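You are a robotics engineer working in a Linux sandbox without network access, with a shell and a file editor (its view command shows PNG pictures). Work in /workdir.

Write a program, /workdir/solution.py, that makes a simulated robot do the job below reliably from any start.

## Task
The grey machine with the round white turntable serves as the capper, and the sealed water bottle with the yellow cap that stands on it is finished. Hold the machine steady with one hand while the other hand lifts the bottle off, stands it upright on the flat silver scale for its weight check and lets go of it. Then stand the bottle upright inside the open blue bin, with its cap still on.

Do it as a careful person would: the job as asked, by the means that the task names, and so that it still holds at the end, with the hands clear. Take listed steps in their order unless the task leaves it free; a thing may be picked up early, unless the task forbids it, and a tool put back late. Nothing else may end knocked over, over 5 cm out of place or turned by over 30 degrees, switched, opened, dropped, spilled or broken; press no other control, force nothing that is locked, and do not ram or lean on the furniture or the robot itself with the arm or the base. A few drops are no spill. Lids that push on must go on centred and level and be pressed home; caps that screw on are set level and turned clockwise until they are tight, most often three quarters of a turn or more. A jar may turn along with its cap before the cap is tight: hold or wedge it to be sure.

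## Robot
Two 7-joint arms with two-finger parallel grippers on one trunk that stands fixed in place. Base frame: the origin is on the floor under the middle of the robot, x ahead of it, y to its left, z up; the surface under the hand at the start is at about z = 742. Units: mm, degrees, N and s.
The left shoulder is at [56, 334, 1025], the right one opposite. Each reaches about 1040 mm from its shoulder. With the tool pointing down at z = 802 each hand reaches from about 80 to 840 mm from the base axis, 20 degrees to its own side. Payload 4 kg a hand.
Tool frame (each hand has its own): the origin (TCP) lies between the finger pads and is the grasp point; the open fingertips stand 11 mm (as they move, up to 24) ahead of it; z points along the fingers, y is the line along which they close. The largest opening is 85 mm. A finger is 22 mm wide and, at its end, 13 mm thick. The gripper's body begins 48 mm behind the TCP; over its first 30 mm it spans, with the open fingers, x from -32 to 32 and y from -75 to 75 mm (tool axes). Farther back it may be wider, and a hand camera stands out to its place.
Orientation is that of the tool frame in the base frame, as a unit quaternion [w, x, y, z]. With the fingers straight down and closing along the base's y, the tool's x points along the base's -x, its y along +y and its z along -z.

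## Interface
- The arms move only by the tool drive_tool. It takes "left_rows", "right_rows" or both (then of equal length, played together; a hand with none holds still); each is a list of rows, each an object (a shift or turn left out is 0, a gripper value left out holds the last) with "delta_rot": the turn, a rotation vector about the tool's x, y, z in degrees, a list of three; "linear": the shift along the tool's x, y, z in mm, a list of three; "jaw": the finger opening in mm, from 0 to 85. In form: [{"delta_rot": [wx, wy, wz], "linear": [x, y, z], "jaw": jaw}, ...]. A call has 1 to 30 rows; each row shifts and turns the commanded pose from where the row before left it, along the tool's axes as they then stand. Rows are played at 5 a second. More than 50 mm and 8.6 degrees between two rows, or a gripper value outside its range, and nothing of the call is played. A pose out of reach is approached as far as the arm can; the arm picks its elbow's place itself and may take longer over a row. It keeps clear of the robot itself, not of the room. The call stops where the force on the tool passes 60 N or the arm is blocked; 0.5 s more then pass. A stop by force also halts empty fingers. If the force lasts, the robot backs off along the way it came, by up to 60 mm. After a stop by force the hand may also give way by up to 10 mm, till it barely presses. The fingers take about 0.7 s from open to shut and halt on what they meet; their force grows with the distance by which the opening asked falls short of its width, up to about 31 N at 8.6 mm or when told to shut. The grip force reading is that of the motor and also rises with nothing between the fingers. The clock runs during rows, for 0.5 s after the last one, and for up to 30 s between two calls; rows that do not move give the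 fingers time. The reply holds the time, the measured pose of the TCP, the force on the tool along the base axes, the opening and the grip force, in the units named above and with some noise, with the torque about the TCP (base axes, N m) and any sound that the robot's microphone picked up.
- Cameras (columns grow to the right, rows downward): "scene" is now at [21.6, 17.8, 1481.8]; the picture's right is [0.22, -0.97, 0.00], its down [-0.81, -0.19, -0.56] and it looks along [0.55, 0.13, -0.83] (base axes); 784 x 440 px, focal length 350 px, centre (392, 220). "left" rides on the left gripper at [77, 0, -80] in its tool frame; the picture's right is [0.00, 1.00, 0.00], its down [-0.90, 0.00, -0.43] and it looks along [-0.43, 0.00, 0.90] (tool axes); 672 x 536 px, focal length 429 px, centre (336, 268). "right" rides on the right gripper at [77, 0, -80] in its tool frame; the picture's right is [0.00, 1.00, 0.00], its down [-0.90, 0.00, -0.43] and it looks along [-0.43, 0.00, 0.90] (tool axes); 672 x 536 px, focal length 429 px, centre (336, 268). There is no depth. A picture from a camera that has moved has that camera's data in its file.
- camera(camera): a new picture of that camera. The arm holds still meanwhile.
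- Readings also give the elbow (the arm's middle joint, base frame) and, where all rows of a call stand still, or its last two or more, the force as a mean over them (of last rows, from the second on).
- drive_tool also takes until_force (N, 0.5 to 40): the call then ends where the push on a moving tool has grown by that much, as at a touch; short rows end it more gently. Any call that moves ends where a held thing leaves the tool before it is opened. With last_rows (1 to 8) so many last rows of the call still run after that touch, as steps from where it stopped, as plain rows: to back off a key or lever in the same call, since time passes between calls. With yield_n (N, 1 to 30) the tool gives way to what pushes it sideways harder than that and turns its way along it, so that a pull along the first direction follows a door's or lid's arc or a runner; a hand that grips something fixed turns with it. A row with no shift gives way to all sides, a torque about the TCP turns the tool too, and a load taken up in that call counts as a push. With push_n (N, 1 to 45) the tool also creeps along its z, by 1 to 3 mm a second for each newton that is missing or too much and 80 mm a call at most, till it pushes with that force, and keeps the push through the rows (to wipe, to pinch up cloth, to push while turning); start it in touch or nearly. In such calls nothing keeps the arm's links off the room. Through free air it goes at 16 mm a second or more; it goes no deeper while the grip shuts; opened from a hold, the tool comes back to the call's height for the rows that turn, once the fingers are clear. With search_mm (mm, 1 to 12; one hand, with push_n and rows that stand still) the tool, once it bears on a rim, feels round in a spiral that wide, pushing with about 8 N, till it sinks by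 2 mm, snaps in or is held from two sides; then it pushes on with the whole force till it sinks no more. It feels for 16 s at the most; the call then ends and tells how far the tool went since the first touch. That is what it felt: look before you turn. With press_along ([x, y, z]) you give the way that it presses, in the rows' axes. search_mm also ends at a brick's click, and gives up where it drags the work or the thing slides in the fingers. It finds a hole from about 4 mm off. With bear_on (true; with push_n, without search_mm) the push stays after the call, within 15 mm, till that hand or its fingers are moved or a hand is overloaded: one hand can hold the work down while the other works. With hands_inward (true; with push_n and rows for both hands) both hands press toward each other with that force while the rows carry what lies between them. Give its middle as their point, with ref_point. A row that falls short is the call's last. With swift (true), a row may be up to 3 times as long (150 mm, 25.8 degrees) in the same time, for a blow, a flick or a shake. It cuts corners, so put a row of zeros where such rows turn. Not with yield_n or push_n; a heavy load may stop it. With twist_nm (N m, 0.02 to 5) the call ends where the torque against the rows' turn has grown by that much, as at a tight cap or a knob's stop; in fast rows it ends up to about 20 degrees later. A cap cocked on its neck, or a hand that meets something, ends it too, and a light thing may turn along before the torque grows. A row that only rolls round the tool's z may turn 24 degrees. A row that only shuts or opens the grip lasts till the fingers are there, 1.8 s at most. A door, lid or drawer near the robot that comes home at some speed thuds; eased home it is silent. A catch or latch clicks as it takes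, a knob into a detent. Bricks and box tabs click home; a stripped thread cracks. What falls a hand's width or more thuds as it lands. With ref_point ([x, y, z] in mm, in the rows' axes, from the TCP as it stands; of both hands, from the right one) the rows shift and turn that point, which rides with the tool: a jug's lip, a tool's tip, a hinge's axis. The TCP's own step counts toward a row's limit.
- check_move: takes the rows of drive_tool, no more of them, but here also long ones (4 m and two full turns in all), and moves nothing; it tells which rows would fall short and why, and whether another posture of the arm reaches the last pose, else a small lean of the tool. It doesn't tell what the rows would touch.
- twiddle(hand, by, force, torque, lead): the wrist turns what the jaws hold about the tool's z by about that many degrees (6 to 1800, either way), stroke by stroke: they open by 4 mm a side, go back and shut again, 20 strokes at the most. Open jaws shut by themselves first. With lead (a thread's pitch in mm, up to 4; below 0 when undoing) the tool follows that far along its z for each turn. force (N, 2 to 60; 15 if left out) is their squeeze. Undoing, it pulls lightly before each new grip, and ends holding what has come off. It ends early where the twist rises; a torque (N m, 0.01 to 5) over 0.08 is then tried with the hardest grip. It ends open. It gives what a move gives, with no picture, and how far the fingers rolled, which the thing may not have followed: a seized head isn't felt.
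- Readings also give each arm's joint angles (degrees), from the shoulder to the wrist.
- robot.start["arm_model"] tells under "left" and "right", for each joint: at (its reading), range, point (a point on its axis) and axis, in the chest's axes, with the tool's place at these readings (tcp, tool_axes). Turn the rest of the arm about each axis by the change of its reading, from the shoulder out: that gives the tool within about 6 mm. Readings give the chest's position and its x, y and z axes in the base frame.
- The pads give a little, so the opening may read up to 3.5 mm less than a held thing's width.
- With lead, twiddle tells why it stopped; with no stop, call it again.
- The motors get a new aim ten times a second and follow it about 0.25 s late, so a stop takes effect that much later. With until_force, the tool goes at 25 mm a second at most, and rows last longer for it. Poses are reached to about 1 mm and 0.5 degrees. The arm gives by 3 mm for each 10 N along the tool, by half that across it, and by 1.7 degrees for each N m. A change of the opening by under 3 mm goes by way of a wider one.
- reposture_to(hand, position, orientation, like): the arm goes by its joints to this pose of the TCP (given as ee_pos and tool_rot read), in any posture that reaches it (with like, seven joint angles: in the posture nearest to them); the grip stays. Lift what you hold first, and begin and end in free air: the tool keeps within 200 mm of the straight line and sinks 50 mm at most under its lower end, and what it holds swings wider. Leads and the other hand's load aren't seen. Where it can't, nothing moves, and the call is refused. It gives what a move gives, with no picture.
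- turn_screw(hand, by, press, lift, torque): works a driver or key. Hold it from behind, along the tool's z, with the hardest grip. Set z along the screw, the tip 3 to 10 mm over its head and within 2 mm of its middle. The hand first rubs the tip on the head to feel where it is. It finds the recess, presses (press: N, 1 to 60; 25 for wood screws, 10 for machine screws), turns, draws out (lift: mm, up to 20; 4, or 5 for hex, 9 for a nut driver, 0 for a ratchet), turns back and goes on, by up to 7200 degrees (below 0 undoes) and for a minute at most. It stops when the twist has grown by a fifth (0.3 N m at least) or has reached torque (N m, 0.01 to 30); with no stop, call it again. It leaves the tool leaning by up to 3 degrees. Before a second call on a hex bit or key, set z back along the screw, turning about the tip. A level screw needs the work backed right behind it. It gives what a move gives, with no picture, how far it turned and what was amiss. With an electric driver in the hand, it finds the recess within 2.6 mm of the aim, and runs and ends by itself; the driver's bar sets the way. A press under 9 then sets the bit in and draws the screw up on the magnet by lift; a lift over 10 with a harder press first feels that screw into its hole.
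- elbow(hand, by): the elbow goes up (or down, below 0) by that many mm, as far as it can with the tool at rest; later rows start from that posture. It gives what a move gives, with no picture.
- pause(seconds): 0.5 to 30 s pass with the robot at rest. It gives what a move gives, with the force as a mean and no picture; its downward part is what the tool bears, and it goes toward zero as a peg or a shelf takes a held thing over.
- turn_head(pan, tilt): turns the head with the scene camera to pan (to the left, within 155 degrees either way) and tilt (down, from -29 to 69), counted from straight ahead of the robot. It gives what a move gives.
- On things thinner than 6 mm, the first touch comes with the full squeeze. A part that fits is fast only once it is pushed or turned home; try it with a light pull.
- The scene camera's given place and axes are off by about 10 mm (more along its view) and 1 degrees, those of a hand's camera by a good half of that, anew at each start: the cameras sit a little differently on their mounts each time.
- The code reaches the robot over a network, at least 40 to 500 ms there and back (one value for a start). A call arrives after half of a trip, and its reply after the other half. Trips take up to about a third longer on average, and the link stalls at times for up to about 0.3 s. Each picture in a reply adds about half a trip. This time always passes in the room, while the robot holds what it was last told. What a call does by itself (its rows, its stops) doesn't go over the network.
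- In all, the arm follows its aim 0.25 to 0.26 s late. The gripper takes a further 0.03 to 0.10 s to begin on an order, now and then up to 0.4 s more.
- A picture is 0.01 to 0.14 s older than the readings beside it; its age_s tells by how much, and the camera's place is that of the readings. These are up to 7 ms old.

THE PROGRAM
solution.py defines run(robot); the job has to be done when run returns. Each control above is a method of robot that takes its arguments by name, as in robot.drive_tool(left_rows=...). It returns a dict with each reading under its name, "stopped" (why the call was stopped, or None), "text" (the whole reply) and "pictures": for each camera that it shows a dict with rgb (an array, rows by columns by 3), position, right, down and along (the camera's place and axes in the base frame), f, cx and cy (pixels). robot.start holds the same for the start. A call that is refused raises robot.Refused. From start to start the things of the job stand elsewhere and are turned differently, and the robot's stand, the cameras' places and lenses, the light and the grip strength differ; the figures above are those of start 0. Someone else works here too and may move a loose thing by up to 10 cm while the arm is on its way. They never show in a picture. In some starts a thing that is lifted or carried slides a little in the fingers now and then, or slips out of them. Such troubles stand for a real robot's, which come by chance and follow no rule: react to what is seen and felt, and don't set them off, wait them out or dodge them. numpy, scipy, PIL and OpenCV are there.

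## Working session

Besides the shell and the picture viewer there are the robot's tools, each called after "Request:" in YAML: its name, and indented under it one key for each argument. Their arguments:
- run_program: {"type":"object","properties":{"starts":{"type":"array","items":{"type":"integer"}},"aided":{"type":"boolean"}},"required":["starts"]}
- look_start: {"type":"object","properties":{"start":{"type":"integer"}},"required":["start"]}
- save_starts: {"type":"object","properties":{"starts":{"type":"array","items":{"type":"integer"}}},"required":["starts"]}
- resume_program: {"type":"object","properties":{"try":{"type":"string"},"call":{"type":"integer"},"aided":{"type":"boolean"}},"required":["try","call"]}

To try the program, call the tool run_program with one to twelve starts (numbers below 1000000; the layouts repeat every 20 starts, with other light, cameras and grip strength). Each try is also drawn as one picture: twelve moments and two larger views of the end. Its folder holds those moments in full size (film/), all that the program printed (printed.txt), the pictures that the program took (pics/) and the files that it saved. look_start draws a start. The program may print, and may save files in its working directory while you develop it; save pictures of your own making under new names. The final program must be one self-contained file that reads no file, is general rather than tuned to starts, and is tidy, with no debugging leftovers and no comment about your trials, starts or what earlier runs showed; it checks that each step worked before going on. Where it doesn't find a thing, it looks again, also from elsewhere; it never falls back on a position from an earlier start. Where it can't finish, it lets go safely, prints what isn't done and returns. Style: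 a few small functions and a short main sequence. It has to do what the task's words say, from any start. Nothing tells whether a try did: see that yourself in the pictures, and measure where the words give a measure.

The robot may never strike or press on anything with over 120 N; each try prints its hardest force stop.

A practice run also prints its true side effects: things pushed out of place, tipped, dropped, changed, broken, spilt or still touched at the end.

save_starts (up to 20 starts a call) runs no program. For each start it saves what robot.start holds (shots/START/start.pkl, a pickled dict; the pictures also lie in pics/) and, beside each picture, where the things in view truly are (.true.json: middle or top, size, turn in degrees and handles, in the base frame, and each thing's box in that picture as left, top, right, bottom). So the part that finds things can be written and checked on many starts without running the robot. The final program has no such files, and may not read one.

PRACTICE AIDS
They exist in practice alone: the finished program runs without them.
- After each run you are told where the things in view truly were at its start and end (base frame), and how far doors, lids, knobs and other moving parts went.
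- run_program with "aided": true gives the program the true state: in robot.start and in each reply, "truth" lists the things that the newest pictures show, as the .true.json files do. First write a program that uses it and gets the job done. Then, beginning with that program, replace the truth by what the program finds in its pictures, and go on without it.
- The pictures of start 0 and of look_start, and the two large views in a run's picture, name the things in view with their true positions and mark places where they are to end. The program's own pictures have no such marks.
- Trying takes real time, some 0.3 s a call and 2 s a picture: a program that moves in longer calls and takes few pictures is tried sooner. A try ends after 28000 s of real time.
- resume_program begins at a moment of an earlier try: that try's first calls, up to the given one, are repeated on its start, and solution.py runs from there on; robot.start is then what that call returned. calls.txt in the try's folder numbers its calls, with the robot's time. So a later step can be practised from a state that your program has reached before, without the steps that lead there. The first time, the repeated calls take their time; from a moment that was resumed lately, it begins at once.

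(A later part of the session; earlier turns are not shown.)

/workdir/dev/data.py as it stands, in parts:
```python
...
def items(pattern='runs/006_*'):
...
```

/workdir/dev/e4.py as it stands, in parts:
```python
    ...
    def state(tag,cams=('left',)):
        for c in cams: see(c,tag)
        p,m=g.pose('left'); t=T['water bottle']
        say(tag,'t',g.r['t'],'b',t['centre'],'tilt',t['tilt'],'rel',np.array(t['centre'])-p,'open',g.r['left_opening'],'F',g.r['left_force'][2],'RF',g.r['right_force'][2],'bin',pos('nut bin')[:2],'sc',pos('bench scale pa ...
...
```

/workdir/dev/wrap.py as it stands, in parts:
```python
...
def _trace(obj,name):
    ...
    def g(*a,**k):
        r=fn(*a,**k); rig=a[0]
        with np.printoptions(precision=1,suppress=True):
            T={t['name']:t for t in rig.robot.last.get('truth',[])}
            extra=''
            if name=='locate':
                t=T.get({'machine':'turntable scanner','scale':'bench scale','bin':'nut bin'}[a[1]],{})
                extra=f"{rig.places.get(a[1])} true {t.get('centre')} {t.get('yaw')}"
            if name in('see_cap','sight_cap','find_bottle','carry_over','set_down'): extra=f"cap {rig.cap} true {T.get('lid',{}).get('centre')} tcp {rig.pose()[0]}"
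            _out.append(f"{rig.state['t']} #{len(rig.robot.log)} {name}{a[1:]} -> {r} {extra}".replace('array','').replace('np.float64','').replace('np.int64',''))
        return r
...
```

```bash
cd /workdir && cat > dev/main.py <<'E'
"""Hold the capper steady, stand its bottle on the scale, then stand the bottle in the blue bin.

The right hand presses on a free corner of the capper; the left hand carries the bottle by its cap.
Lengths are in mm, angles in degrees, and places in the base frame.
"""
import cv2
import numpy as np
from scipy.spatial.transform import Rotation

UP = np.array([0.0, 0.0, 1.0])
BENCH = 740.0

LEFT_SHOULDER = np.array([56.0, 334.0, 1025.0])
ARM_LENGTH, HAND_LENGTH = 720.0, 310.0    # shoulder to wrist (elbow a little bent), wrist to TCP
CAMERA_MOUNT = np.array([77.0, 0.0, -80.0])
CAMERA_DIP = 25.5                         # a hand camera looks this much below its tool
OPEN = 85.0
SIDE_PITCH = 17                           # of the grasp for places too far off to grip from above
STANDOFF = 90.0                           # the cap is sighted from this far before it is gripped

SIZE = {"machine": (280, 220, 50), "scale": (220, 170, 18), "bin": (235, 150, 125)}
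DECK = {"machine": 59, "scale": 18, "bin": 4, "bench": 0}       # height at which the bottle stands there
RIM = {"machine": 72, "scale": 18, "bin": 125, "bench": 72}     # height that its foot has to clear there
GOOD_FIT = {"machine": 0.3, "scale": 0.8, "bin": 0.5, "cap": 0.55}
BOTTLE_HEIGHT, CAP_WIDTH, CAP_HEIGHT = 217.0, 32.0, 16.0
GRIP_HEIGHT = BOTTLE_HEIGHT - CAP_HEIGHT
SLACK = 25.0                              # room under the carried bottle, should it slide in the fingers

CELL = 4.0                                # the bench is searched on a grid of such cells
GRID = np.dstack(np.meshgrid(np.arange(50, 1200, CELL), np.arange(-600, 800, CELL)))


class Trouble(Exception):
    """A step did not work."""


# ---------------------------------------------------------------- geometry

def flat(angle):
    return np.array([np.cos(np.radians(angle)), np.sin(np.radians(angle))])


def aim(heading, pitch):
    """Tool axes (columns) for pointing that way and that far down, with the camera on top."""
    z = np.r_[flat(heading) * flat(pitch)[0], -flat(pitch)[1]]
    y = np.r_[flat(heading - 90), 0]
    return np.column_stack([np.cross(y, z), y, z])


def arm_span(point, axes):
    """From the left shoulder to the wrist, with the tool at that pose."""
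    return point - HAND_LENGTH * axes[:, 2] - LEFT_SHOULDER


def heading_to(point, pitch):
    """Point away from the left shoulder, but aside where the wrist would come too close to it."""
    straight = np.degrees(np.arctan2(point[1] - LEFT_SHOULDER[1], point[0] - LEFT_SHOULDER[0]))
    for heading in straight - np.arange(0, 90, 10):
        axes = aim(heading, pitch)
        if np.linalg.norm(arm_span(point - STANDOFF * axes[:, 2], axes)) > 280:
            break
    return heading


def pitch_at(spot):
    """The steepest grasp with which the left hand can lift the bottle over the bin's rim from there."""
    high = np.r_[spot[:2], BENCH + RIM["bin"] + SLACK + GRIP_HEIGHT]
    for pitch in (78, 70, 60):
        if np.linalg.norm(arm_span(high, aim(heading_to(high, pitch), pitch))) < ARM_LENGTH:
            return pitch
    return SIDE_PITCH


# ---------------------------------------------------------------- vision

def colour_masks(rgb):
    """Sort the pixels by their colour relative to the wooden bench, which cancels the light."""
    red, green, blue = cv2.split(np.log(cv2.GaussianBlur(rgb.astype(np.float32), (0, 0), 0.8) + 8))
    warm, yellow = red - green, green - blue
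    wood = (warm > 0.08) & (yellow > 0.5) & (red > 4.2)
    if wood.sum() < 1000:
        raise Trouble("the bench is not in view")
    warm, yellow, light = (c - np.percentile(c[wood], 40) for c in (warm, yellow, green))
    grey = (yellow < -0.45) & (yellow > -0.95) & (warm > -0.45)
    vivid = yellow + np.maximum(light, 0)             # glare makes the cap paler, but brighter
    return {"wood": (abs(warm) < 0.13) & (abs(yellow) < 0.25),
            "cap": np.clip(4 * (vivid - 0.15), 0, 1) * (abs(warm) < 0.22) * (yellow > -0.35),
            "bin": (yellow < -1.0) & (warm < -0.45),
            "scale": grey & (light > -0.3),
            "machine": grey & (yellow < -0.67) & (warm < -0.27) & (light < 0.08) & (light > -0.8)}


def on_plane(picture, values, corner, cell, shape):
    """The pixel values as they fall on a level grid that begins at the corner."""
    lens = np.array([[picture["f"], 0, picture["cx"]], [0, picture["f"], picture["cy"]], [0, 0, 1]])
    axes = np.array([picture["right"], picture["down"], picture["along"]])
    plane = np.column_stack([[cell, 0, 0], [0, cell, 0], corner - picture["position"]])
    return cv2.warpPerspective(values.astype(np.float32), lens @ axes @ plane, shape[::-1],
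                               flags=cv2.WARP_INVERSE_MAP | cv2.INTER_LINEAR)


def contrast(evidence, inside, border_weight):
    """For each cell, the evidence within a shape laid there less that just around it."""
    border = cv2.dilate(inside, np.ones((11, 11))) - inside
    weights = inside / inside.sum() - border_weight * border / border.sum()
    return cv2.filter2D(evidence, -1, weights, borderType=cv2.BORDER_CONSTANT)


def outline(eye, size, spot, yaw, half=75):
    """The cells around the spot that a box standing there hides from the eye."""
    foot = np.array([a * size[0] * flat(yaw) + b * size[1] * flat(yaw + 90)
                     for a in (-0.5, 0.5) for b in (-0.5, 0.5)])
    top = foot + (foot + spot - eye[:2]) * size[2] / (eye[2] - BENCH - size[2])
    hull = cv2.convexHull(np.round(16 * (np.vstack([foot, top]) / CELL + half)).astype(np.int32))
    return cv2.fillConvexPoly(np.zeros((2 * half + 1,) * 2, np.float32), hull, 1.0, shift=4)


def fit_box(picture, name, spot, radius):
    """Spot and yaw at which the thing's outline best covers its colour; None if none does."""
    masks, eye = colour_masks(picture["rgb"]), picture["position"]
    evidence = on_plane(picture, 1.0 * masks[name] - masks["wood"], np.r_[GRID[0, 0], BENCH], CELL, GRID.shape[:2])
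    allowed = (abs(GRID - spot) <= radius).all(axis=2)
    yaw = 0
    for turns in (range(-90, 90, 15), range(-12, 13, 3)):
        fits = []
        for angle in yaw + np.array(turns):
            score = contrast(evidence, outline(eye, SIZE[name], spot, angle), 0.5)[allowed]
            fits.append((score.max(), angle, score.argmax()))
        best, yaw, cell = max(fits)
        spot = GRID[allowed][cell]
    return (spot, (yaw + 90) % 180 - 90) if best > GOOD_FIT[name] else None


def fit_cap(picture, cap, radius):
    """Where near the guess, and as high, the top of an upright cap fits the picture; None if nowhere."""
    eye, corner = picture["position"], cap - [radius, radius, 0]
    evidence = on_plane(picture, colour_masks(picture["rgb"])["cap"], corner, 1, (2 * radius, 2 * radius))
    for _ in range(2):
        lower_end = 60 + (eye - cap)[:2] * CAP_HEIGHT / (eye[2] - cap[2] + CAP_HEIGHT)
        inside = cv2.line(np.zeros((121, 121), np.float32), (60, 60), [round(v) for v in lower_end], 1.0, 30)
        _, best, _, cell = cv2.minMaxLoc(cv2.GaussianBlur(contrast(evidence, inside, 1.0), (0, 0), 1.5))
        cap = corner + [*cell, 0]
    return cap if best > GOOD_FIT["cap"] else None


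# ---------------------------------------------------------------- the robot and what it knows

class Rig:
    def __init__(self, robot):
        self.robot, self.state = robot, dict(robot.start)
        self.places = {}                  # name: (spot, yaw)
        self.scene_error = np.zeros(2)
        self.cap = None                   # the top of the cap, where the bottle last stood
        self.held = False

    def call(self, control, **arguments):
        self.state.update(getattr(self.robot, control)(**arguments))
        return self.state["stopped"]

    def picture(self, camera):
        return self.robot.camera(camera=camera)["pictures"][camera]

    def pose(self, hand="left"):
        turn = Rotation.from_quat(np.roll(self.state[hand + "_tool_rot"], -1))
        return np.array(self.state[hand + "_ee_pos"]), turn.as_matrix()

    def force(self, hand="left"):
        """The mean upward force on the resting tool."""
        self.call("pause", seconds=1)
        return self.state[hand + "_force"][2]

    def grip(self, opening, hand="left"):
        self.call("drive_tool", **{hand + "_rows": [{"jaw": opening}]})

    def drive(self, goal, axes=None, hand="left", step=40, **options):
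        """Go along a straight line; returns why the robot stopped early, if it did."""
        here, now = self.pose(hand)
        turn = Rotation.from_matrix(now.T @ (now if axes is None else axes)).as_rotvec(degrees=True)
        count = int(max(np.linalg.norm(goal - here) / step, np.linalg.norm(turn) / 6)) + 1
        rows = []
        for _ in range(count):
            rows.append({"linear": (now.T @ (goal - here) / count).tolist(), "delta_rot": (turn / count).tolist()})
            now = now @ Rotation.from_rotvec(turn / count, degrees=True).as_matrix()
        for first in range(0, count, 30):
            stopped = self.call("drive_tool", **{hand + "_rows": rows[first:first + 30]}, **options)
            if self.held and self.state["left_opening"] < CAP_WIDTH / 2:
                self.held = False
                raise Trouble("the bottle slipped out of the fingers")
            if stopped:
                return stopped
        return None

    def move(self, goal, axes=None, hand="left", step=40):
        """Go through free air, and make sure of arriving."""
        for _ in range(2):
            stopped = self.drive(goal, axes, hand, step)
            if stopped:
                break
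            if np.linalg.norm(self.pose(hand)[0] - goal) < 10:
                return
        raise Trouble(f"the {hand} hand did not get to {np.round(goal)}: {stopped or 'out of reach'}")

    def view_from(self, point, axes):
        """Bring the left hand as near to a viewpoint as the arm's length allows."""
        span = arm_span(point, axes)
        self.move(point - span * max(0, 1 - ARM_LENGTH / np.linalg.norm(span)), axes)

    def locate(self, name, camera):
        """Update a thing's place from a new picture; says whether it was seen."""
        spot, radius = (self.places[name][0], 150) if name in self.places else ([620, 50], [370, 550])
        error = self.scene_error if camera == "scene" else 0
        fit = fit_box(self.picture(camera), name, np.add(spot, error), radius)
        if fit is not None:
            self.places[name] = (fit[0] - error, fit[1])
        return fit is not None

    def support(self, point, margin=0):
        """The thing that the point lies over, at least the margin from its edges."""
        for name, (spot, yaw) in self.places.items():
            offset = np.array([flat(yaw), flat(yaw + 90)]) @ (point[:2] - spot)
            if (abs(offset) < np.array(SIZE[name][:2]) / 2 - margin).all():
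                return name
        return "bench"

    def see_cap(self, tolerance, error=0):
        """The top of the cap as the left camera sees it, which has to be near where it was."""
        cap = fit_cap(self.picture("left"), self.cap, radius=80)
        if cap is None or np.linalg.norm(cap - error - self.cap) > tolerance:
            raise Trouble("the bottle is no longer where it was")
        return cap


# ---------------------------------------------------------------- looking

def park(rig, hand):
    """Take a hand up and out of the scene camera's way, in a posture that suits its work."""
    spot, axes, joints = {"left": ([450, 330, 1150], aim(-20, 78), [0, 0, 0, 85, 0, 80, 20]),
                          "right": ([480, -480, 1080], aim(240, 110), [-28, 18, 8, 82, -23, 83, -81])}[hand]
    quaternion = np.roll(Rotation.from_matrix(axes).as_quat(), 1).tolist()
    if rig.call("reposture_to", hand=hand, position=spot, orientation=quaternion, like=joints):
        raise Trouble(f"the {hand} arm was stopped on its way aside")


def look_over(rig, spot):
    """Bring the left camera above a spot, with the hand higher than anything near it."""
    pitch = max(pitch_at(spot), 35)
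    heading = heading_to(np.r_[spot, BENCH + 390], pitch)
    axes = aim(heading, pitch)
    eye = spot - flat(heading) * 360 / np.tan(np.radians(pitch + CAMERA_DIP))
    rig.view_from(np.r_[eye - (axes @ CAMERA_MOUNT)[:2], BENCH + 390], axes)


def inspect(rig, name, spots):
    """Locate a thing with the left camera, over one spot after another if need be."""
    for spot in np.array(spots):
        look_over(rig, spot)
        if rig.locate(name, "left"):
            return
    raise Trouble(f"the {name} is not to be seen")


def survey(rig):
    """Find the machine, the scale and the bin, and learn by how much the scene camera is off."""
    park(rig, "right")
    park(rig, "left")
    for pan in (10, 35, -20, 10):
        rig.call("turn_head", pan=pan, tilt=52)
        if all([name in rig.places or rig.locate(name, "scene") for name in SIZE]) and pan == 10:
            break
    for name in SIZE:
        if name not in rig.places:
            inspect(rig, name, [[400, 400], [400, 100], [600, 100], [800, -150]])
    inspect(rig, "scale", rig.places["scale"][0] + [[0, 0], [-60, 80], [-60, -80]])
    close = rig.places["scale"]
    if rig.locate("scale", "scene") and np.linalg.norm(rig.places["scale"][0] - close[0]) < 60:
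        rig.scene_error = rig.places["scale"][0] - close[0]
    rig.places["scale"] = close


def find_bottle(rig):
    """Look for the upright bottle where it was last, then over the machine, the scale and the bin."""
    last = [] if rig.cap is None else [rig.cap[:2]]
    for spot in last + [rig.places[name][0] for name in SIZE]:
        look_over(rig, spot)
        picture = rig.picture("left")
        for name, deck in DECK.items():
            cap = fit_cap(picture, np.r_[spot, BENCH + deck + BOTTLE_HEIGHT], radius=200)
            if cap is not None and rig.support(cap) == name:
                rig.cap = cap
                return
    raise Trouble("the bottle is not to be seen standing upright")


def sight_cap(rig, heading, pitch):
    """Look at the cap from two sides and return the camera's error, which turns with the hand."""
    seen = []
    for axes in (aim(heading - 40, pitch), aim(heading, pitch)):
        rig.view_from(rig.cap - CAP_HEIGHT * UP - STANDOFF * axes[:, 2], axes)
        seen.append(rig.see_cap(tolerance=35))
    error = complex(*(seen[1] - seen[0])[:2]) / (1 - complex(*flat(-40)))
    if abs(error) > 22:
        raise Trouble("the bottle moved between two looks")
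    error = np.array([error.real, error.imag, 0])
    rig.cap = seen[1] - error
    return error


# ---------------------------------------------------------------- handling

def free_corner(rig):
    """Where the shut right fingers rest on the machine: at the front right, away from its key."""
    spot, yaw = rig.places["machine"]
    return np.r_[spot - 114 * flat(yaw) - 87 * flat(yaw + 90), BENCH + SIZE["machine"][2] + 26]


def hold_machine(rig):
    """Press down on the machine's housing with the right hand, and keep pressing."""
    axes = aim(240, 110)
    rig.grip(0, "right")
    for aside in ([0, -30, 120], [-30, -60, 160], [-50, -20, 160]):
        rig.move(free_corner(rig) + aside, axes, "right")
        if not rig.locate("machine", "right"):
            continue
        corner = free_corner(rig)
        rig.move(corner + 35 * UP, axes, "right")
        rig.drive(corner - 12 * UP, axes, "right", step=4, until_force=4)
        if abs(rig.pose("right")[0][2] - corner[2]) < 6:
            rig.call("drive_tool", right_rows=[{}] * 5, push_n=10, bear_on=True, press_along=(-axes.T @ UP).tolist())
            if rig.state["right_force"][2] > 5:
                return
        rig.move(rig.pose("right")[0] + 60 * UP, axes, "right")
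    raise Trouble("the right hand found no hold on the machine")


def release_machine(rig):
    rig.move(rig.pose("right")[0] + 120 * UP, hand="right")
    rig.move(np.array([480.0, -480.0, 1080.0]), hand="right")


def pick_bottle(rig):
    """Grip the cap and lift the bottle just clear; returns the pitch of the grasp."""
    pitch = pitch_at(rig.cap)
    heading = heading_to(rig.cap, pitch)
    axes = aim(heading, pitch)
    error = sight_cap(rig, heading, pitch)
    if rig.support(rig.cap) == "machine" and rig.force("right") < 3:
        hold_machine(rig)
    grip_point = rig.cap - np.r_[4 * axes[:2, 2], CAP_HEIGHT]
    for gap in (45, 0):
        rig.move(grip_point - gap * axes[:, 2], axes, step=15)
        rig.see_cap(tolerance=12, error=error)
    empty = rig.force()
    rig.grip(0)
    if abs(rig.state["left_opening"] - CAP_WIDTH) > 5:
        raise Trouble("the fingers did not close on the cap")
    rig.held = True
    if pitch == SIDE_PITCH:               # the stretched arm is too weak at the shoulder: lift from the wrist
        raised = aim(heading, pitch - 4)
        rig.drive(rig.pose()[0] + HAND_LENGTH * (raised - axes)[:, 2] + 6 * UP, raised, step=8)
    else:
        rig.drive(rig.pose()[0] + SLACK * UP, step=8)
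    if empty - rig.force() < 2:
        raise Trouble("the hand does not feel the bottle's weight")
    return pitch


def carry(rig, spot, height, pitch):
    """Take the held bottle up to the height, and across to the spot."""
    here, goal = rig.pose()[0], np.r_[spot, height]
    if here[2] < height - 20:
        rig.move(np.r_[here[:2], height], step=25)
    rig.move(goal, aim(heading_to(goal, pitch), pitch), step=25)


def lower(rig, level):
    """Lower the held bottle until something bears it; says whether that is at the given level."""
    rest = np.r_[rig.pose()[0][:2], level + GRIP_HEIGHT]
    touched = rig.drive(rest - 12 * UP, step=6, until_force=3)
    return bool(touched) and rig.pose()[0][2] < rest[2] + SLACK


def let_go(rig):
    """Open the left hand, and draw it back and up if it is anywhere near the cap's height."""
    rig.held = False
    rig.grip(OPEN)
    here, axes = rig.pose()
    if here[2] < BENCH + 350:
        rig.drive(here - 60 * axes[:, 2] + 30 * UP, step=25)


def standing_spot(rig, target):
    """The middle of the bin, or of the part of the scale behind its display and key."""
    spot, yaw = rig.places[target]
    return spot + (18 * flat(yaw) if target == "scale" else 0)


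def place_bottle(rig, target, pitch):
    """Stand the held bottle on the target, following that if it has been moved meanwhile."""
    height = BENCH + max(RIM[target], RIM[rig.support(rig.cap)]) + SLACK + GRIP_HEIGHT
    for _ in range(6):
        spot = standing_spot(rig, target)
        carry(rig, spot, height, pitch)
        seen = (target == "bin" and rig.locate(target, "left")) or rig.locate(target, "scene")
        if seen and np.linalg.norm(standing_spot(rig, target) - spot) < 10 and lower(rig, BENCH + DECK[target]):
            rig.cap = np.r_[spot, BENCH + DECK[target] + BOTTLE_HEIGHT]
            let_go(rig)
            return
    carry(rig, rig.cap[:2], height, pitch)
    raise Trouble(f"the bottle does not come to rest on the {target}")


def free_left_hand(rig):
    """Stand a held bottle on whatever is under it, and let go."""
    if rig.held:
        rig.held = False
        lower(rig, BENCH)
    let_go(rig)


def bring_bottle(rig, target):
    """Move the bottle to the target, starting over from where it stands if anything goes wrong."""
    for _ in range(5):
        try:
            find_bottle(rig)
            place_bottle(rig, target, pick_bottle(rig))
            find_bottle(rig)
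            rig.locate(target, "left")
            if rig.support(rig.cap, margin=30) == target:
                return
            raise Trouble(f"the bottle does not stand well on the {target}")
        except Trouble as trouble:
            print(f"On the way to the {target}: {trouble}.")
            free_left_hand(rig)
    raise Trouble("five attempts failed")


def weigh_bottle(rig):
    bring_bottle(rig, "scale")
    rig.call("pause", seconds=2)


def pack_bottle(rig):
    rig.locate("bin", "scene")
    bring_bottle(rig, "bin")


def run(robot):
    rig = Rig(robot)
    steps = [("find the things", survey),
             ("hold the machine", hold_machine),
             ("stand the bottle on the scale", weigh_bottle),
             ("let go of the machine", release_machine),
             ("stand the bottle in the bin", pack_bottle)]
    for done, (_, step) in enumerate(steps):
        try:
            step(rig)
        except (Trouble, robot.Refused) as trouble:
            print(f"Not done ({trouble}): " + "; ".join(name for name, _ in steps[done:]) + ".")
            free_left_hand(rig)
            rig.drive(rig.pose("right")[0] + 60 * UP, hand="right")
            return
    print("Done: the bottle was weighed and stands in the bin.")
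E
sed -i "s/'carry_over','set_down'/'carry','lower'/g" dev/wrap.py
cat > dev/fault.py <<'E'


# fault injection for development: the scenario is chosen from the start's camera data file list
import os as _os
_S = SCENARIOS[int(_os.path.basename(_os.getcwd()).split('start')[-1]) % len(SCENARIOS)] if 'start' in _os.path.basename(_os.getcwd()) else None
E
python3 - <<'E'
import pickle
L=pickle.load(open('/workdir/runs/012_start5001/log.pkl','rb')); print(L[0][2].keys())
E
cat runs/012_start5001/calls.txt | head -5
```

```text
dict_keys(['stopped', 'text', 't', 'left_ee_pos', 'left_tool_rot', 'left_force', 'left_torque', 'left_opening', 'left_grip_force', 'left_joint angles', 'left_elbow', 'right_ee_pos', 'right_tool_rot', 'right_force', 'right_torque', 'right_opening', 'right_grip_force', 'right_joint angles', 'right_elbow', 'chest position', 'chest axes', 'head pan, tilt', 'pictures', 'arm_model'])
1 12.5 s reposture_to
2 19.6 s reposture_to
3 21.1 s turn_head
4 21.5 s camera
5 22.4 s camera
```

```bash
cd /workdir && python3 - <<'E'
s=open('dev/main.py').read()
a='''        seen = (target == "bin" and rig.locate(target, "left")) or rig.locate(target, "scene")
        if seen and np.linalg.norm('''
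b='''        if target == "scale" or not rig.locate(target, "left"):      # the bottle hides the scale from the hand
            rig.locate(target, "scene")
        if np.linalg.norm('''
assert a in s; open('dev/main.py','w').write(s.replace(a,b))
E
cat > dev/fault.py <<'E'


# fault injection for development only (aided runs); the scenario is chosen by the bin's true place
_LAY={(383,469):'drop_platter',(303,353):'drop_midway',(388,234):'drop_scale',(298,208):'drop_bin',
      (384,124):'moved',(349,79):'rim',(355,319):'slide',(299,288):'blind',(334,351):'drop_midway2'}
_F={'s':None,'n':set()}
def _once(k):
    if k in _F['n']: return False
    _F['n'].add(k); print('FAULT',k); return True
def _drop(rig):
    rig.call('drive_tool',left_rows=[{'jaw':50}]); rig.call('pause',seconds=1); rig.state['left_opening']=0
    rig.held=False; raise Trouble('the bottle slipped out of the fingers')
_survey=survey
def survey(rig):
    T={t['name']:t for t in rig.robot.start['truth']}; t=T.get('nut bin') or T['parts bin']; c=np.array((t.get('centre') or t.get('top'))[:2])
    _F['s']=_LAY[min(_LAY,key=lambda k:np.linalg.norm(c-k))]; print('scenario',_F['s'])
    _survey(rig)
    if _F['s']=='moved':
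        for n,d in (('machine',[-50,70]),): rig.places[n]=(rig.places[n][0]+d,rig.places[n][1])
_loc=Rig.locate
def _locate(rig,name,camera):
    if _F['s']=='blind' and camera=='scene': return False
    r=_loc(rig,name,camera)
    if _F['s']=='rim' and name=='bin' and 'rimdone' not in _F['n']:
        rig.places[name]=(rig.places[name][0]+[0,60],rig.places[name][1])
    return r
Rig.locate=_locate
_lower=lower
def lower(rig,level):
    r=_lower(rig,level)
    if level<750: _F['n'].add('rimdone')
    return r
_find=find_bottle
def find_bottle(rig):
    _find(rig)
    if _F['s']=='moved' and rig.support(rig.cap)=='machine' and _once('cap1'): rig.cap=rig.cap+[-40,45,0]
_pick=pick_bottle
def pick_bottle(rig):
    on=rig.support(rig.cap)
    if _F['s']=='moved' and on=='scale' and _once('cap2'): rig.cap=rig.cap+[-50,30,0]
    p=_pick(rig)
    if _F['s']=='drop_platter' and _once('drop'): _drop(rig)
    if _F['s']=='drop_scale' and on=='scale' and _once('drop'): _drop(rig)
    if _F['s']=='moved':
        n,d=('scale',[-60,70]) if on=='machine' else ('bin',[70,70])
        if _once(n): rig.places[n]=(rig.places[n][0]+d,rig.places[n][1])
    return p
_carry=carry
def carry(rig,spot,height,pitch):
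    if (_F['s']=='drop_midway' or (_F['s']=='drop_midway2' and height>1060)) and _once('drop'):
        _carry(rig,rig.pose()[0][:2]*0.4+0.6*spot,height,pitch); _drop(rig)
    _carry(rig,spot,height,pitch)
    if _F['s']=='drop_bin' and height>1060 and _once('drop'): _drop(rig)
_grip=Rig.grip
def _g(rig,opening,hand='left'):
    if _F['s']=='slide' and hand=='left' and opening==0:
        z=rig.pose()[0]; rig.drive(z+12*UP); _grip(rig,opening,hand); print('gripped high')
    else: _grip(rig,opening,hand)
Rig.grip=_g
E
cat dev/main.py dev/fault.py dev/wrap.py > solution.py; python3 -c "import solution"
```

```text
(no output)
```

Request:
run_program:
  starts: [409,402,408,407,405,401,411,414,404]
  aided: true

```text
start 409: the program ran to its end; ended at 149 s after 95 calls; force stops 0; side effects: none; picture: runs/013_start409/film.png
truly, at the start (base frame, mm): turntable scanner middle [873.0, -100.0, 874.0], turned 180.0 degrees; water bottle middle [860.0, -100.0, 906.0], turned 180.0 degrees; bench scale pan top [653.0, 130.0, 758.0], turned -90.0 degrees; parts bin top [383.0, 469.0, 744.0], turned -86.0 degrees; lead sleeve middle [545.0, -617.0, 745.0], turned -177.0 degrees; data lead middle [536.0, -519.0, 744.0]; bench scale tare button middle [549.0, 75.0, 759.0], slid to -0.0 (shut 0.0, open 2.0); pad of test slips middle [615.0, 360.0, 744.0], turned -88.0 degrees; red lead middle [584.0, -620.0, 745.0]; nut bin middle [383.0, 469.0, 802.0], turned -86.0 degrees; bench scale middle [635.0, 130.0, 749.0], turned -90.0 degrees; data lead plug middle [606.0, -655.0, 745.0], turned -179.0 degrees; power lead middle [557.0, -480.0, 745.0]; power lead plug middle [622.0, -632.0, 745.0], turned 157.0 degrees; gauge plunger middle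 [875.0, 275.0, 1063.0], slid to -0.0 (shut 0.0, open 85.0); batch slip middle [620.0, 510.0, 740.0]
truly, at the end (base frame, mm): turntable scanner middle [873.0, -100.0, 874.0], turned 180.0 degrees; water bottle middle [667.0, 125.0, 864.0], turned -172.0 degrees; bench scale pan top [653.0, 130.0, 758.0], turned -90.0 degrees; parts bin top [383.0, 469.0, 744.0], turned -86.0 degrees; lid middle [667.0, 125.0, 968.0], turned -172.0 degrees; gauge plunger middle [875.0, 275.0, 1063.0], slid to -0.0 (shut 0.0, open 85.0); scanner run key middle [747.0, -14.0, 791.0], slid to -0.0 (shut 0.0, open 2.0); bench scale middle [635.0, 130.0, 749.0], turned -90.0 degrees; bench scale tare button middle [549.0, 75.0, 759.0], slid to -0.0 (shut 0.0, open 2.0); gauge zero key middle [809.0, 215.0, 761.0], slid to -0.0 (shut 0.0, open 2.0); force gauge middle [895.0, 275.0, 871.0], turned 180.0 degrees; bench sponge middle [600.0, -70.0, 756.0]; data lead middle [536.0, -519.0, 744.0]; lens flap middle [969.0, -100.0, 944.0], turned to 0.9 degrees (shut 0.0, open 120.0); power lead middle [557.0, -480.0, 745.0]; gauge power key middle [809.0, 335.0, 761.0], slid to -0.0 (shut 0.0, open 2.0)
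truly, parts that move: bench scale tare button slides from 0 (shut) to 2 (open) mm: -0 at the start, -0 to -0 on the way, -0 at the end; gauge plunger slides from 0 (shut) to 85 (open) mm: -0 at the start, -0 to -0 on the way, -0 at the end; scanner run key slides from 0 (shut) to 2 (open) mm: -0 at the start, -0 to -0 on the way, -0 at the end; scanner platter turns from 0 (shut) to 360 (open) degrees: -0 at the start, -0.1 to -0 on the way, -0.1 at the end; lens flap turns from 0 (shut) to 120 (open) degrees: 0 at the start, 0 to 0.9 on the way, 0.9 at the end; gauge zero key slides from 0 (shut) to 2 (open) mm: -0 at the start, -0 to -0 on the way, -0 at the end; gauge power key slides from 0 (shut) to 2 (open) mm: -0 at the start, -0 to -0 on the way, -0 at the end
scenario drop_platter
FAULT drop
On the way to the scale: the bottle slipped out of the fingers.
On the way to the bin: the left hand did not get to [ 663.  137. 1047.]: out of reach.
On the way to the bin: the left hand did not get to [ 663.  137. 1047.]: out of reach.
On the way to the bin: the left hand did not get to [ 663.  136. 1047.]: out of reach.
On the way to the bin: the left hand did not get to [ 663.  136. 1047.]: out of reach.
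On the way to the bin: the left hand did not get to [ 663.  136. 1047.]: out of reach.
Not done (five attempts failed): stand the bottle in the bin.

start 402: the program ran to its end; ended at 131 s after 73 calls; force stops 0; side effects: bottle tipped; bottle was dropped, not set down; picture: runs/013_start402/film.png
truly, at the start (base frame, mm): turntable scanner middle [823.0, -150.0, 874.0], turned -180.0 degrees; water bottle middle [810.0, -150.0, 906.0], turned -180.0 degrees; bench scale pan top [603.0, 80.0, 758.0], turned -90.0 degrees; parts bin top [303.0, 353.0, 744.0], turned -178.0 degrees; lead sleeve middle [495.0, -667.0, 745.0], turned -177.0 degrees; data lead middle [486.0, -569.0, 744.0]; red lead middle [535.0, -670.0, 745.0]; power lead middle [507.0, -530.0, 745.0]; data lead plug middle [556.0, -705.0, 745.0], turned -179.0 degrees; power lead plug middle [573.0, -682.0, 745.0], turned 157.0 degrees; nut bin middle [303.0, 353.0, 802.0], turned -178.0 degrees; flat plug middle [529.0, -375.0, 745.0], turned -124.0 degrees; barrel plug middle [583.0, -393.0, 745.0], turned -138.0 degrees; part-peeled melon middle [634.0, -895.0, 794.0], turned 157.0 degrees; gauge plunger middle [825.0, 225.0, 1063.0], slid to -0.0 (shut 0.0, open 85.0); pad of test slips middle [565.0, 310.0, 744.0], turned -88.0 degrees
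truly, at the end (base frame, mm): turntable scanner middle [823.0, -150.0, 874.0], turned -180.0 degrees; water bottle middle [686.0, 130.0, 790.0], turned -178.0 degrees; bench scale pan top [603.0, 80.0, 758.0], turned -90.0 degrees; parts bin top [303.0, 353.0, 744.0], turned -178.0 degrees; scanner platter middle [810.0, -150.0, 796.0], turned to -0.0 degrees (shut 0.0, open 360.0); scanner run key middle [697.0, -64.0, 791.0], slid to -0.0 (shut 0.0, open 2.0); bench sponge middle [550.0, -120.0, 756.0]; barrel plug middle [583.0, -393.0, 745.0], turned -138.0 degrees; lens flap middle [919.0, -150.0, 944.0], turned to 1.2 degrees (shut 0.0, open 120.0); flat plug middle [529.0, -375.0, 745.0], turned -124.0 degrees; bench scale tare button middle [499.0, 25.0, 759.0], slid to -0.0 (shut 0.0, open 2.0); turntable scanner cord middle [910.0, 26.0, 752.0]; nut bin middle [303.0, 353.0, 802.0], turned -178.0 degrees; bench scale middle [585.0, 80.0, 749.0], turned -90.0 degrees; power lead middle [507.0, -530.0, 745.0]; turntable scanner plug middle [964.0, 55.0, 825.0], turned -90.0 degrees
truly, parts that move: gauge plunger slides from 0 (shut) to 85 (open) mm: -0 at the start, -0 to -0 on the way, -0 at the end; bench scale tare button slides from 0 (shut) to 2 (open) mm: -0 at the start, -0 to -0 on the way, -0 at the end; scanner run key slides from 0 (shut) to 2 (open) mm: -0 at the start, -0 to -0 on the way, -0 at the end; scanner platter turns from 0 (shut) to 360 (open) degrees: -0 at the start, -0 to -0 on the way, -0 at the end; lens flap turns from 0 (shut) to 120 (open) degrees: 0 at the start, 0 to 1.2 on the way, 1.2 at the end; gauge zero key slides from 0 (shut) to 2 (open) mm: -0 at the start, -0 to -0 on the way, -0 at the end
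scenario drop_midway
FAULT drop
On the way to the scale: the bottle slipped out of the fingers.
On the way to the scale: the bottle is not to be seen standing upright.
On the way to the scale: the bottle is not to be seen standing upright.
On the way to the scale: the bottle is not to be seen standing upright.
On the way to the scale: the bottle is not to be seen standing upright.
Not done (five attempts failed): stand the bottle on the scale; let go of the machine; stand the bottle in the bin.

start 408: the program ran to its end; ended at 160 s after 83 calls; force stops 0; side effects: none; picture: runs/013_start408/film.png
truly, at the start (base frame, mm): turntable scanner middle [873.0, -100.0, 874.0], turned 180.0 degrees; water bottle middle [860.0, -100.0, 906.0], turned 180.0 degrees; bench scale pan top [653.0, 130.0, 758.0], turned -90.0 degrees; parts bin top [388.0, 234.0, 744.0], turned 150.0 degrees; nut bin middle [388.0, 234.0, 802.0], turned 150.0 degrees; bench sponge middle [600.0, -70.0, 756.0]; flat plug middle [578.0, -325.0, 745.0], turned -124.0 degrees; bench scale tare button middle [549.0, 75.0, 759.0], slid to -0.0 (shut 0.0, open 2.0); barrel plug middle [633.0, -343.0, 745.0], turned -138.0 degrees; bench scale middle [635.0, 130.0, 749.0], turned -90.0 degrees
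truly, at the end (base frame, mm): turntable scanner middle [873.0, -100.0, 874.0], turned 180.0 degrees; water bottle middle [389.0, 235.0, 850.0], turned -170.0 degrees; bench scale pan top [653.0, 130.0, 758.0], turned -90.0 degrees; lid middle [389.0, 235.0, 954.0], turned -170.0 degrees; data lead middle [536.0, -519.0, 744.0]; power lead middle [557.0, -480.0, 745.0]; nut bin middle [388.0, 234.0, 802.0], turned 150.0 degrees; red lead middle [584.0, -620.0, 745.0]; flat plug middle [578.0, -325.0, 745.0], turned -124.0 degrees; barrel plug middle [633.0, -343.0, 745.0], turned -138.0 degrees; power lead plug middle [622.0, -632.0, 745.0], turned 157.0 degrees; data lead plug middle [606.0, -655.0, 745.0], turned -179.0 degrees; bench scale tare button middle [549.0, 75.0, 759.0], slid to -0.0 (shut 0.0, open 2.0); bench scale middle [635.0, 130.0, 749.0], turned -90.0 degrees
truly, parts that move: bench scale tare button slides from 0 (shut) to 2 (open) mm: -0 at the start, -0 to -0 on the way, -0 at the end; gauge plunger slides from 0 (shut) to 85 (open) mm: -0 at the start, -0 to -0 on the way, -0 at the end; scanner run key slides from 0 (shut) to 2 (open) mm: -0 at the start, -0 to -0 on the way, -0 at the end; scanner platter turns from 0 (shut) to 360 (open) degrees: -0 at the start, -0 to -0 on the way, -0 at the end; lens flap turns from 0 (shut) to 120 (open) degrees: 0 at the start, 0 to 0.6 on the way, 0.6 at the end; gauge zero key slides from 0 (shut) to 2 (open) mm: -0 at the start, -0 to -0 on the way, -0 at the end; gauge power key slides from 0 (shut) to 2 (open) mm: -0 at the start, -0 to -0 on the way, -0 at the end
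scenario drop_scale
FAULT drop
On the way to the bin: the bottle slipped out of the fingers.
Done: the bottle was weighed and stands in the bin.

start 407: the program ran to its end; ended at 143 s after 90 calls; force stops 0; side effects: bottle/cap was dropped, not set down; picture: runs/013_start407/film.png
truly, at the start (base frame, mm): turntable scanner middle [823.0, -200.0, 874.0], turned 180.0 degrees; water bottle middle [810.0, -200.0, 906.0], turned 180.0 degrees; bench scale pan top [603.0, 30.0, 758.0], turned -90.0 degrees; parts bin top [298.0, 208.0, 744.0], turned -173.0 degrees; nut bin middle [298.0, 208.0, 802.0], turned -173.0 degrees; bench sponge middle [550.0, -170.0, 756.0]; bench scale tare button middle [499.0, -25.0, 759.0], slid to -0.0 (shut 0.0, open 2.0); gauge plunger middle [825.0, 175.0, 1063.0], slid to -0.0 (shut 0.0, open 85.0); bench scale middle [585.0, 30.0, 749.0], turned -90.0 degrees; pad of test slips middle [565.0, 260.0, 744.0], turned -88.0 degrees; lid middle [810.0, -200.0, 1009.0], turned 180.0 degrees; flat plug middle [528.0, -425.0, 745.0], turned -124.0 degrees; scanner run key middle [697.0, -114.0, 791.0], slid to -0.0 (shut 0.0, open 2.0); barrel plug middle [583.0, -443.0, 745.0], turned -138.0 degrees
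truly, at the end (base frame, mm): turntable scanner middle [823.0, -200.0, 874.0], turned 180.0 degrees; water bottle middle [290.0, 214.0, 850.0], turned -178.0 degrees; bench scale pan top [603.0, 30.0, 758.0], turned -90.0 degrees; lid middle [290.0, 214.0, 954.0], turned -178.0 degrees; flat plug middle [528.0, -425.0, 745.0], turned -124.0 degrees; nut bin middle [298.0, 208.0, 802.0], turned -173.0 degrees; power lead middle [507.0, -580.0, 745.0]; barrel plug middle [583.0, -443.0, 745.0], turned -138.0 degrees; data lead middle [485.0, -619.0, 744.0]; lead sleeve middle [495.0, -717.0, 745.0], turned -177.0 degrees; red lead middle [534.0, -720.0, 745.0]; power lead plug middle [572.0, -732.0, 745.0], turned 157.0 degrees; data lead plug middle [556.0, -755.0, 745.0], turned -179.0 degrees
truly, parts that move: bench scale tare button slides from 0 (shut) to 2 (open) mm: -0 at the start, -0 to -0 on the way, -0 at the end; gauge plunger slides from 0 (shut) to 85 (open) mm: -0 at the start, -0 to -0 on the way, -0 at the end; scanner run key slides from 0 (shut) to 2 (open) mm: -0 at the start, -0 to -0 on the way, -0 at the end; lens flap turns from 0 (shut) to 120 (open) degrees: 0 at the start, 0 to 0.5 on the way, 0.5 at the end; gauge zero key slides from 0 (shut) to 2 (open) mm: -0 at the start, -0 to -0 on the way, -0 at the end; scanner platter turns from 0 (shut) to 360 (open) degrees: -0 at the start, -0 to -0 on the way, -0 at the end; gauge power key slides from 0 (shut) to 2 (open) mm: -0 at the start, -0 to -0 on the way, -0 at the end
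scenario drop_bin
FAULT drop
On the way to the bin: the bottle slipped out of the fingers.
Done: the bottle was weighed and stands in the bin.

start 405: the program ran to its end; ended at 151 s after 85 calls; force stops 0; side effects: none; picture: runs/013_start405/film.png
truly, at the start (base frame, mm): turntable scanner middle [823.0, -150.0, 874.0], turned 180.0 degrees; water bottle middle [810.0, -150.0, 906.0], turned 180.0 degrees; bench scale pan top [603.0, 80.0, 758.0], turned -90.0 degrees; parts bin top [384.0, 124.0, 744.0], turned -1.0 degrees; lid middle [810.0, -150.0, 1009.0], turned 180.0 degrees; bench sponge middle [550.0, -120.0, 756.0]; nut bin middle [384.0, 124.0, 802.0], turned -1.0 degrees; flat plug middle [528.0, -375.0, 745.0], turned -124.0 degrees; barrel plug middle [583.0, -393.0, 745.0], turned -138.0 degrees; scanner run key middle [697.0, -64.0, 791.0], slid to -0.0 (shut 0.0, open 2.0); bench scale tare button middle [499.0, 25.0, 759.0], slid to -0.0 (shut 0.0, open 2.0); gauge plunger middle [825.0, 225.0, 1063.0], slid to -0.0 (shut 0.0, open 85.0); bench scale middle [585.0, 80.0, 749.0], turned -90.0 degrees; scanner platter middle [810.0, -150.0, 796.0], turned to -0.0 degrees (shut 0.0, open 360.0); pad of test slips middle [565.0, 310.0, 744.0], turned -88.0 degrees; power lead middle [507.0, -530.0, 745.0]
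truly, at the end (base frame, mm): turntable scanner middle [823.0, -150.0, 874.0], turned 180.0 degrees; water bottle middle [395.0, 128.0, 850.0], turned 171.0 degrees; bench scale pan top [603.0, 80.0, 758.0], turned -90.0 degrees; parts bin top [384.0, 124.0, 744.0], turned -1.0 degrees; lid middle [395.0, 128.0, 954.0], turned 171.0 degrees; power lead middle [507.0, -530.0, 745.0]; data lead middle [485.0, -569.0, 744.0]; nut bin middle [384.0, 124.0, 802.0], turned -1.0 degrees; flat plug middle [528.0, -375.0, 745.0], turned -124.0 degrees; barrel plug middle [583.0, -393.0, 745.0], turned -138.0 degrees; red lead middle [534.0, -670.0, 745.0]; bench scale tare button middle [499.0, 25.0, 759.0], slid to -0.0 (shut 0.0, open 2.0); data lead plug middle [556.0, -705.0, 745.0], turned -179.0 degrees; bench scale middle [585.0, 80.0, 749.0], turned -90.0 degrees
truly, parts that move: scanner run key slides from 0 (shut) to 2 (open) mm: -0 at the start, -0 to -0 on the way, -0 at the end; bench scale tare button slides from 0 (shut) to 2 (open) mm: -0 at the start, -0 to -0 on the way, -0 at the end; gauge plunger slides from 0 (shut) to 85 (open) mm: -0 at the start, -0 to -0 on the way, -0 at the end; scanner platter turns from 0 (shut) to 360 (open) degrees: -0 at the start, -0 to -0 on the way, 0 at the end; gauge zero key slides from 0 (shut) to 2 (open) mm: -0 at the start, -0 to -0 on the way, -0 at the end; lens flap turns from 0 (shut) to 120 (open) degrees: 0 at the start, 0 to 0.7 on the way, 0.7 at the end; gauge power key slides from 0 (shut) to 2 (open) mm: -0 at the start, -0 to -0 on the way, -0 at the end
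scenario moved
FAULT cap1
On the way to the scale: the bottle is no longer where it was.
FAULT scale
FAULT cap2
On the way to the bin: the bottle is no longer where it was.
FAULT bin
Done: the bottle was weighed and stands in the bin.

start 401: the program ran to its end; ended at 130 s after 75 calls; force stops 0; side effects: none; picture: runs/013_start401/film.png
truly, at the start (base frame, mm): turntable scanner middle [873.0, -200.0, 874.0], turned 180.0 degrees; water bottle middle [860.0, -200.0, 906.0], turned 180.0 degrees; bench scale pan top [653.0, 30.0, 758.0], turned -90.0 degrees; parts bin top [349.0, 79.0, 744.0], turned 94.0 degrees; bench sponge middle [600.0, -170.0, 756.0]; nut bin middle [349.0, 79.0, 802.0], turned 94.0 degrees; bench scale tare button middle [549.0, -25.0, 759.0], slid to -0.0 (shut 0.0, open 2.0); flat plug middle [578.0, -425.0, 745.0], turned -124.0 degrees; lid middle [860.0, -200.0, 1009.0], turned 180.0 degrees; scanner run key middle [747.0, -114.0, 791.0], slid to -0.0 (shut 0.0, open 2.0); barrel plug middle [633.0, -443.0, 745.0], turned -138.0 degrees; pad of test slips middle [615.0, 260.0, 744.0], turned -88.0 degrees; bench scale middle [635.0, 30.0, 749.0], turned -90.0 degrees; gauge plunger middle [875.0, 175.0, 1063.0], slid to -0.0 (shut 0.0, open 85.0)
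truly, at the end (base frame, mm): turntable scanner middle [873.0, -200.0, 874.0], turned 180.0 degrees; water bottle middle [337.0, 86.0, 850.0], turned 172.0 degrees; bench scale pan top [653.0, 30.0, 758.0], turned -90.0 degrees; lid middle [337.0, 86.0, 954.0], turned 172.0 degrees; nut bin middle [349.0, 79.0, 802.0], turned 94.0 degrees; flat plug middle [578.0, -425.0, 745.0], turned -124.0 degrees; power lead middle [557.0, -580.0, 745.0]; data lead middle [535.0, -619.0, 744.0]; barrel plug middle [633.0, -443.0, 745.0], turned -138.0 degrees; bench scale tare button middle [549.0, -25.0, 759.0], slid to -0.0 (shut 0.0, open 2.0); red lead middle [584.0, -720.0, 745.0]
truly, parts that move: bench scale tare button slides from 0 (shut) to 2 (open) mm: -0 at the start, -0 to -0 on the way, -0 at the end; scanner run key slides from 0 (shut) to 2 (open) mm: -0 at the start, -0 to -0 on the way, -0 at the end; gauge plunger slides from 0 (shut) to 85 (open) mm: -0 at the start, -0 to -0 on the way, -0 at the end; gauge zero key slides from 0 (shut) to 2 (open) mm: -0 at the start, -0 to -0 on the way, -0 at the end; scanner platter turns from 0 (shut) to 360 (open) degrees: -0 at the start, -0 to -0 on the way, 0 at the end; lens flap turns from 0 (shut) to 120 (open) degrees: 0 at the start, 0 to 0.6 on the way, 0.6 at the end; gauge power key slides from 0 (shut) to 2 (open) mm: -0 at the start, -0 to -0 on the way, -0 at the end
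scenario rim
Done: the bottle was weighed and stands in the bin.

start 411: the program ran to its end; ended at 107 s after 67 calls; force stops 0; side effects: none; picture: runs/013_start411/film.png
truly, at the start (base frame, mm): turntable scanner middle [823.0, -100.0, 874.0], turned 180.0 degrees; water bottle middle [810.0, -100.0, 906.0], turned 180.0 degrees; bench scale pan top [603.0, 130.0, 758.0], turned -90.0 degrees; parts bin top [355.0, 319.0, 744.0], turned -8.0 degrees; nut bin middle [355.0, 319.0, 802.0], turned -8.0 degrees; bench sponge middle [550.0, -70.0, 756.0]; lid middle [810.0, -100.0, 1009.0], turned 180.0 degrees; flat plug middle [528.0, -325.0, 745.0], turned -124.0 degrees; bench scale tare button middle [499.0, 75.0, 759.0], slid to -0.0 (shut 0.0, open 2.0); barrel plug middle [583.0, -343.0, 745.0], turned -138.0 degrees; pad of test slips middle [565.0, 360.0, 744.0], turned -88.0 degrees; gauge plunger middle [825.0, 275.0, 1063.0], slid to -0.0 (shut 0.0, open 85.0)
truly, at the end (base frame, mm): turntable scanner middle [823.0, -100.0, 874.0], turned 180.0 degrees; water bottle middle [354.0, 324.0, 850.0], turned -171.0 degrees; bench scale pan top [603.0, 130.0, 758.0], turned -90.0 degrees; lid middle [354.0, 324.0, 954.0], turned -171.0 degrees; power lead middle [507.0, -480.0, 745.0]; data lead middle [486.0, -519.0, 744.0]; nut bin middle [355.0, 319.0, 802.0], turned -8.0 degrees; red lead middle [534.0, -620.0, 745.0]; flat plug middle [528.0, -325.0, 745.0], turned -124.0 degrees; barrel plug middle [583.0, -343.0, 745.0], turned -138.0 degrees; data lead plug middle [556.0, -655.0, 745.0], turned -179.0 degrees; pad of test slips middle [565.0, 360.0, 744.0], turned -88.0 degrees
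truly, parts that move: bench scale tare button slides from 0 (shut) to 2 (open) mm: -0 at the start, -0 to -0 on the way, -0 at the end; gauge plunger slides from 0 (shut) to 85 (open) mm: -0 at the start, -0 to -0 on the way, -0 at the end; scanner run key slides from 0 (shut) to 2 (open) mm: -0 at the start, -0 to -0 on the way, -0 at the end; gauge zero key slides from 0 (shut) to 2 (open) mm: -0 at the start, -0 to -0 on the way, -0 at the end; scanner platter turns from 0 (shut) to 360 (open) degrees: -0 at the start, -0 to -0 on the way, -0 at the end; lens flap turns from 0 (shut) to 120 (open) degrees: 0 at the start, 0 to 0.5 on the way, 0.5 at the end; gauge power key slides from 0 (shut) to 2 (open) mm: -0 at the start, -0 to -0 on the way, -0 at the end
scenario slide
gripped high
gripped high
Done: the bottle was weighed and stands in the bin.

start 414: the program ran to its end; ended at 129 s after 78 calls; force stops 0; side effects: none; picture: runs/013_start414/film.png
truly, at the start (base frame, mm): turntable scanner middle [823.0, -200.0, 874.0], turned 180.0 degrees; water bottle middle [810.0, -200.0, 906.0], turned 180.0 degrees; bench scale pan top [603.0, 30.0, 758.0], turned -90.0 degrees; parts bin top [299.0, 288.0, 744.0], turned -160.0 degrees; gauge plunger middle [825.0, 175.0, 1063.0], slid to -0.0 (shut 0.0, open 85.0); nut bin middle [299.0, 288.0, 802.0], turned -160.0 degrees; bench scale tare button middle [499.0, -25.0, 759.0], slid to -0.0 (shut 0.0, open 2.0); bench scale middle [585.0, 30.0, 749.0], turned -90.0 degrees; pad of test slips middle [565.0, 260.0, 744.0], turned -88.0 degrees; data lead middle [485.0, -619.0, 744.0]; power lead middle [507.0, -580.0, 745.0]; lead sleeve middle [495.0, -717.0, 745.0],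 turned -177.0 degrees
truly, at the end (base frame, mm): turntable scanner middle [823.0, -200.0, 874.0], turned 180.0 degrees; water bottle middle [296.0, 292.0, 850.0], turned -165.0 degrees; bench scale pan top [603.0, 30.0, 758.0], turned -90.0 degrees; lid middle [296.0, 292.0, 954.0], turned -165.0 degrees; flat plug middle [528.0, -425.0, 745.0], turned -124.0 degrees; power lead middle [507.0, -580.0, 745.0]; barrel plug middle [583.0, -443.0, 745.0], turned -138.0 degrees; nut bin middle [299.0, 288.0, 802.0], turned -160.0 degrees; data lead middle [485.0, -619.0, 744.0]; lead sleeve middle [495.0, -717.0, 745.0], turned -177.0 degrees; red lead middle [534.0, -720.0, 745.0]; power lead plug middle [572.0, -732.0, 745.0], turned 157.0 degrees; data lead plug middle [556.0, -755.0, 745.0], turned -179.0 degrees
truly, parts that move: gauge plunger slides from 0 (shut) to 85 (open) mm: -0 at the start, -0 to -0 on the way, -0 at the end; bench scale tare button slides from 0 (shut) to 2 (open) mm: -0 at the start, -0 to -0 on the way, -0 at the end; scanner run key slides from 0 (shut) to 2 (open) mm: -0 at the start, -0 to -0 on the way, -0 at the end; gauge power key slides from 0 (shut) to 2 (open) mm: -0 at the start, -0 to -0 on the way, -0 at the end; gauge zero key slides from 0 (shut) to 2 (open) mm: -0 at the start, -0 to -0 on the way, -0 at the end; lens flap turns from 0 (shut) to 120 (open) degrees: 0 at the start, 0 to 0.5 on the way, 0.5 at the end; scanner platter turns from 0 (shut) to 360 (open) degrees: -0 at the start, -0 to -0 on the way, 0 at the end
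scenario blind
Done: the bottle was weighed and stands in the bin.

start 404: the program ran to its end; ended at 136 s after 99 calls; force stops 0; side effects: bottle tipped; bottle was dropped, not set down; bottle/cap was dropped, not set down; picture: runs/013_start404/film.png
truly, at the start (base frame, mm): turntable scanner middle [823.0, -200.0, 874.0], turned 180.0 degrees; water bottle middle [810.0, -200.0, 906.0], turned 180.0 degrees; bench scale pan top [603.0, 30.0, 758.0], turned -90.0 degrees; parts bin top [334.0, 351.0, 744.0], turned 43.0 degrees; data lead middle [485.0, -619.0, 744.0]; lead sleeve middle [495.0, -717.0, 745.0], turned -177.0 degrees; power lead middle [507.0, -580.0, 745.0]; red lead middle [534.0, -720.0, 745.0]; data lead plug middle [556.0, -755.0, 745.0], turned -179.0 degrees; power lead plug middle [572.0, -732.0, 745.0], turned 157.0 degrees; nut bin middle [334.0, 351.0, 802.0], turned 43.0 degrees; pad of test slips middle [565.0, 260.0, 744.0], turned -88.0 degrees; bench scale tare button middle [499.0, -25.0, 759.0], slid to -0.0 (shut 0.0, open 2.0); flat plug middle [528.0, -425.0, 745.0], turned -124.0 degrees; bench scale middle [585.0, 30.0, 749.0], turned -90.0 degrees; gauge plunger middle [825.0, 175.0, 1063.0], slid to -0.0 (shut 0.0, open 85.0)
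truly, at the end (base frame, mm): turntable scanner middle [823.0, -200.0, 874.0], turned 180.0 degrees; water bottle middle [375.0, 244.0, 833.0], turned 177.0 degrees; bench scale pan top [603.0, 30.0, 758.0], turned -90.0 degrees; parts bin top [314.0, 370.0, 744.0], turned 38.0 degrees; lid middle [310.0, 284.0, 903.0], turned 177.0 degrees; nut bin middle [314.0, 370.0, 802.0], turned 38.0 degrees; flat plug middle [528.0, -425.0, 745.0], turned -124.0 degrees; power lead middle [507.0, -580.0, 745.0]; barrel plug middle [583.0, -443.0, 745.0], turned -138.0 degrees; data lead middle [485.0, -619.0, 744.0]
truly, parts that move: bench scale tare button slides from 0 (shut) to 2 (open) mm: -0 at the start, -0 to -0 on the way, -0 at the end; gauge plunger slides from 0 (shut) to 85 (open) mm: -0 at the start, -0 to -0 on the way, -0 at the end; scanner run key slides from 0 (shut) to 2 (open) mm: -0 at the start, -0 to -0 on the way, -0 at the end; gauge zero key slides from 0 (shut) to 2 (open) mm: -0 at the start, -0 to -0 on the way, -0 at the end; scanner platter turns from 0 (shut) to 360 (open) degrees: -0 at the start, -0 to -0 on the way, -0 at the end; lens flap turns from 0 (shut) to 120 (open) degrees: 0 at the start, 0 to 0.5 on the way, 0.5 at the end; gauge power key slides from 0 (shut) to 2 (open) mm: -0 at the start, -0 to -0 on the way, -0 at the end
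scenario drop_midway2
FAULT drop
On the way to the bin: the bottle slipped out of the fingers.
On the way to the bin: the bottle is no longer where it was.
On the way to the bin: the bottle is no longer where it was.
On the way to the bin: the bottle is no longer where it was.
On the way to the bin: the bottle is no longer where it was.
Not done (five attempts failed): stand the bottle in the bin.
```

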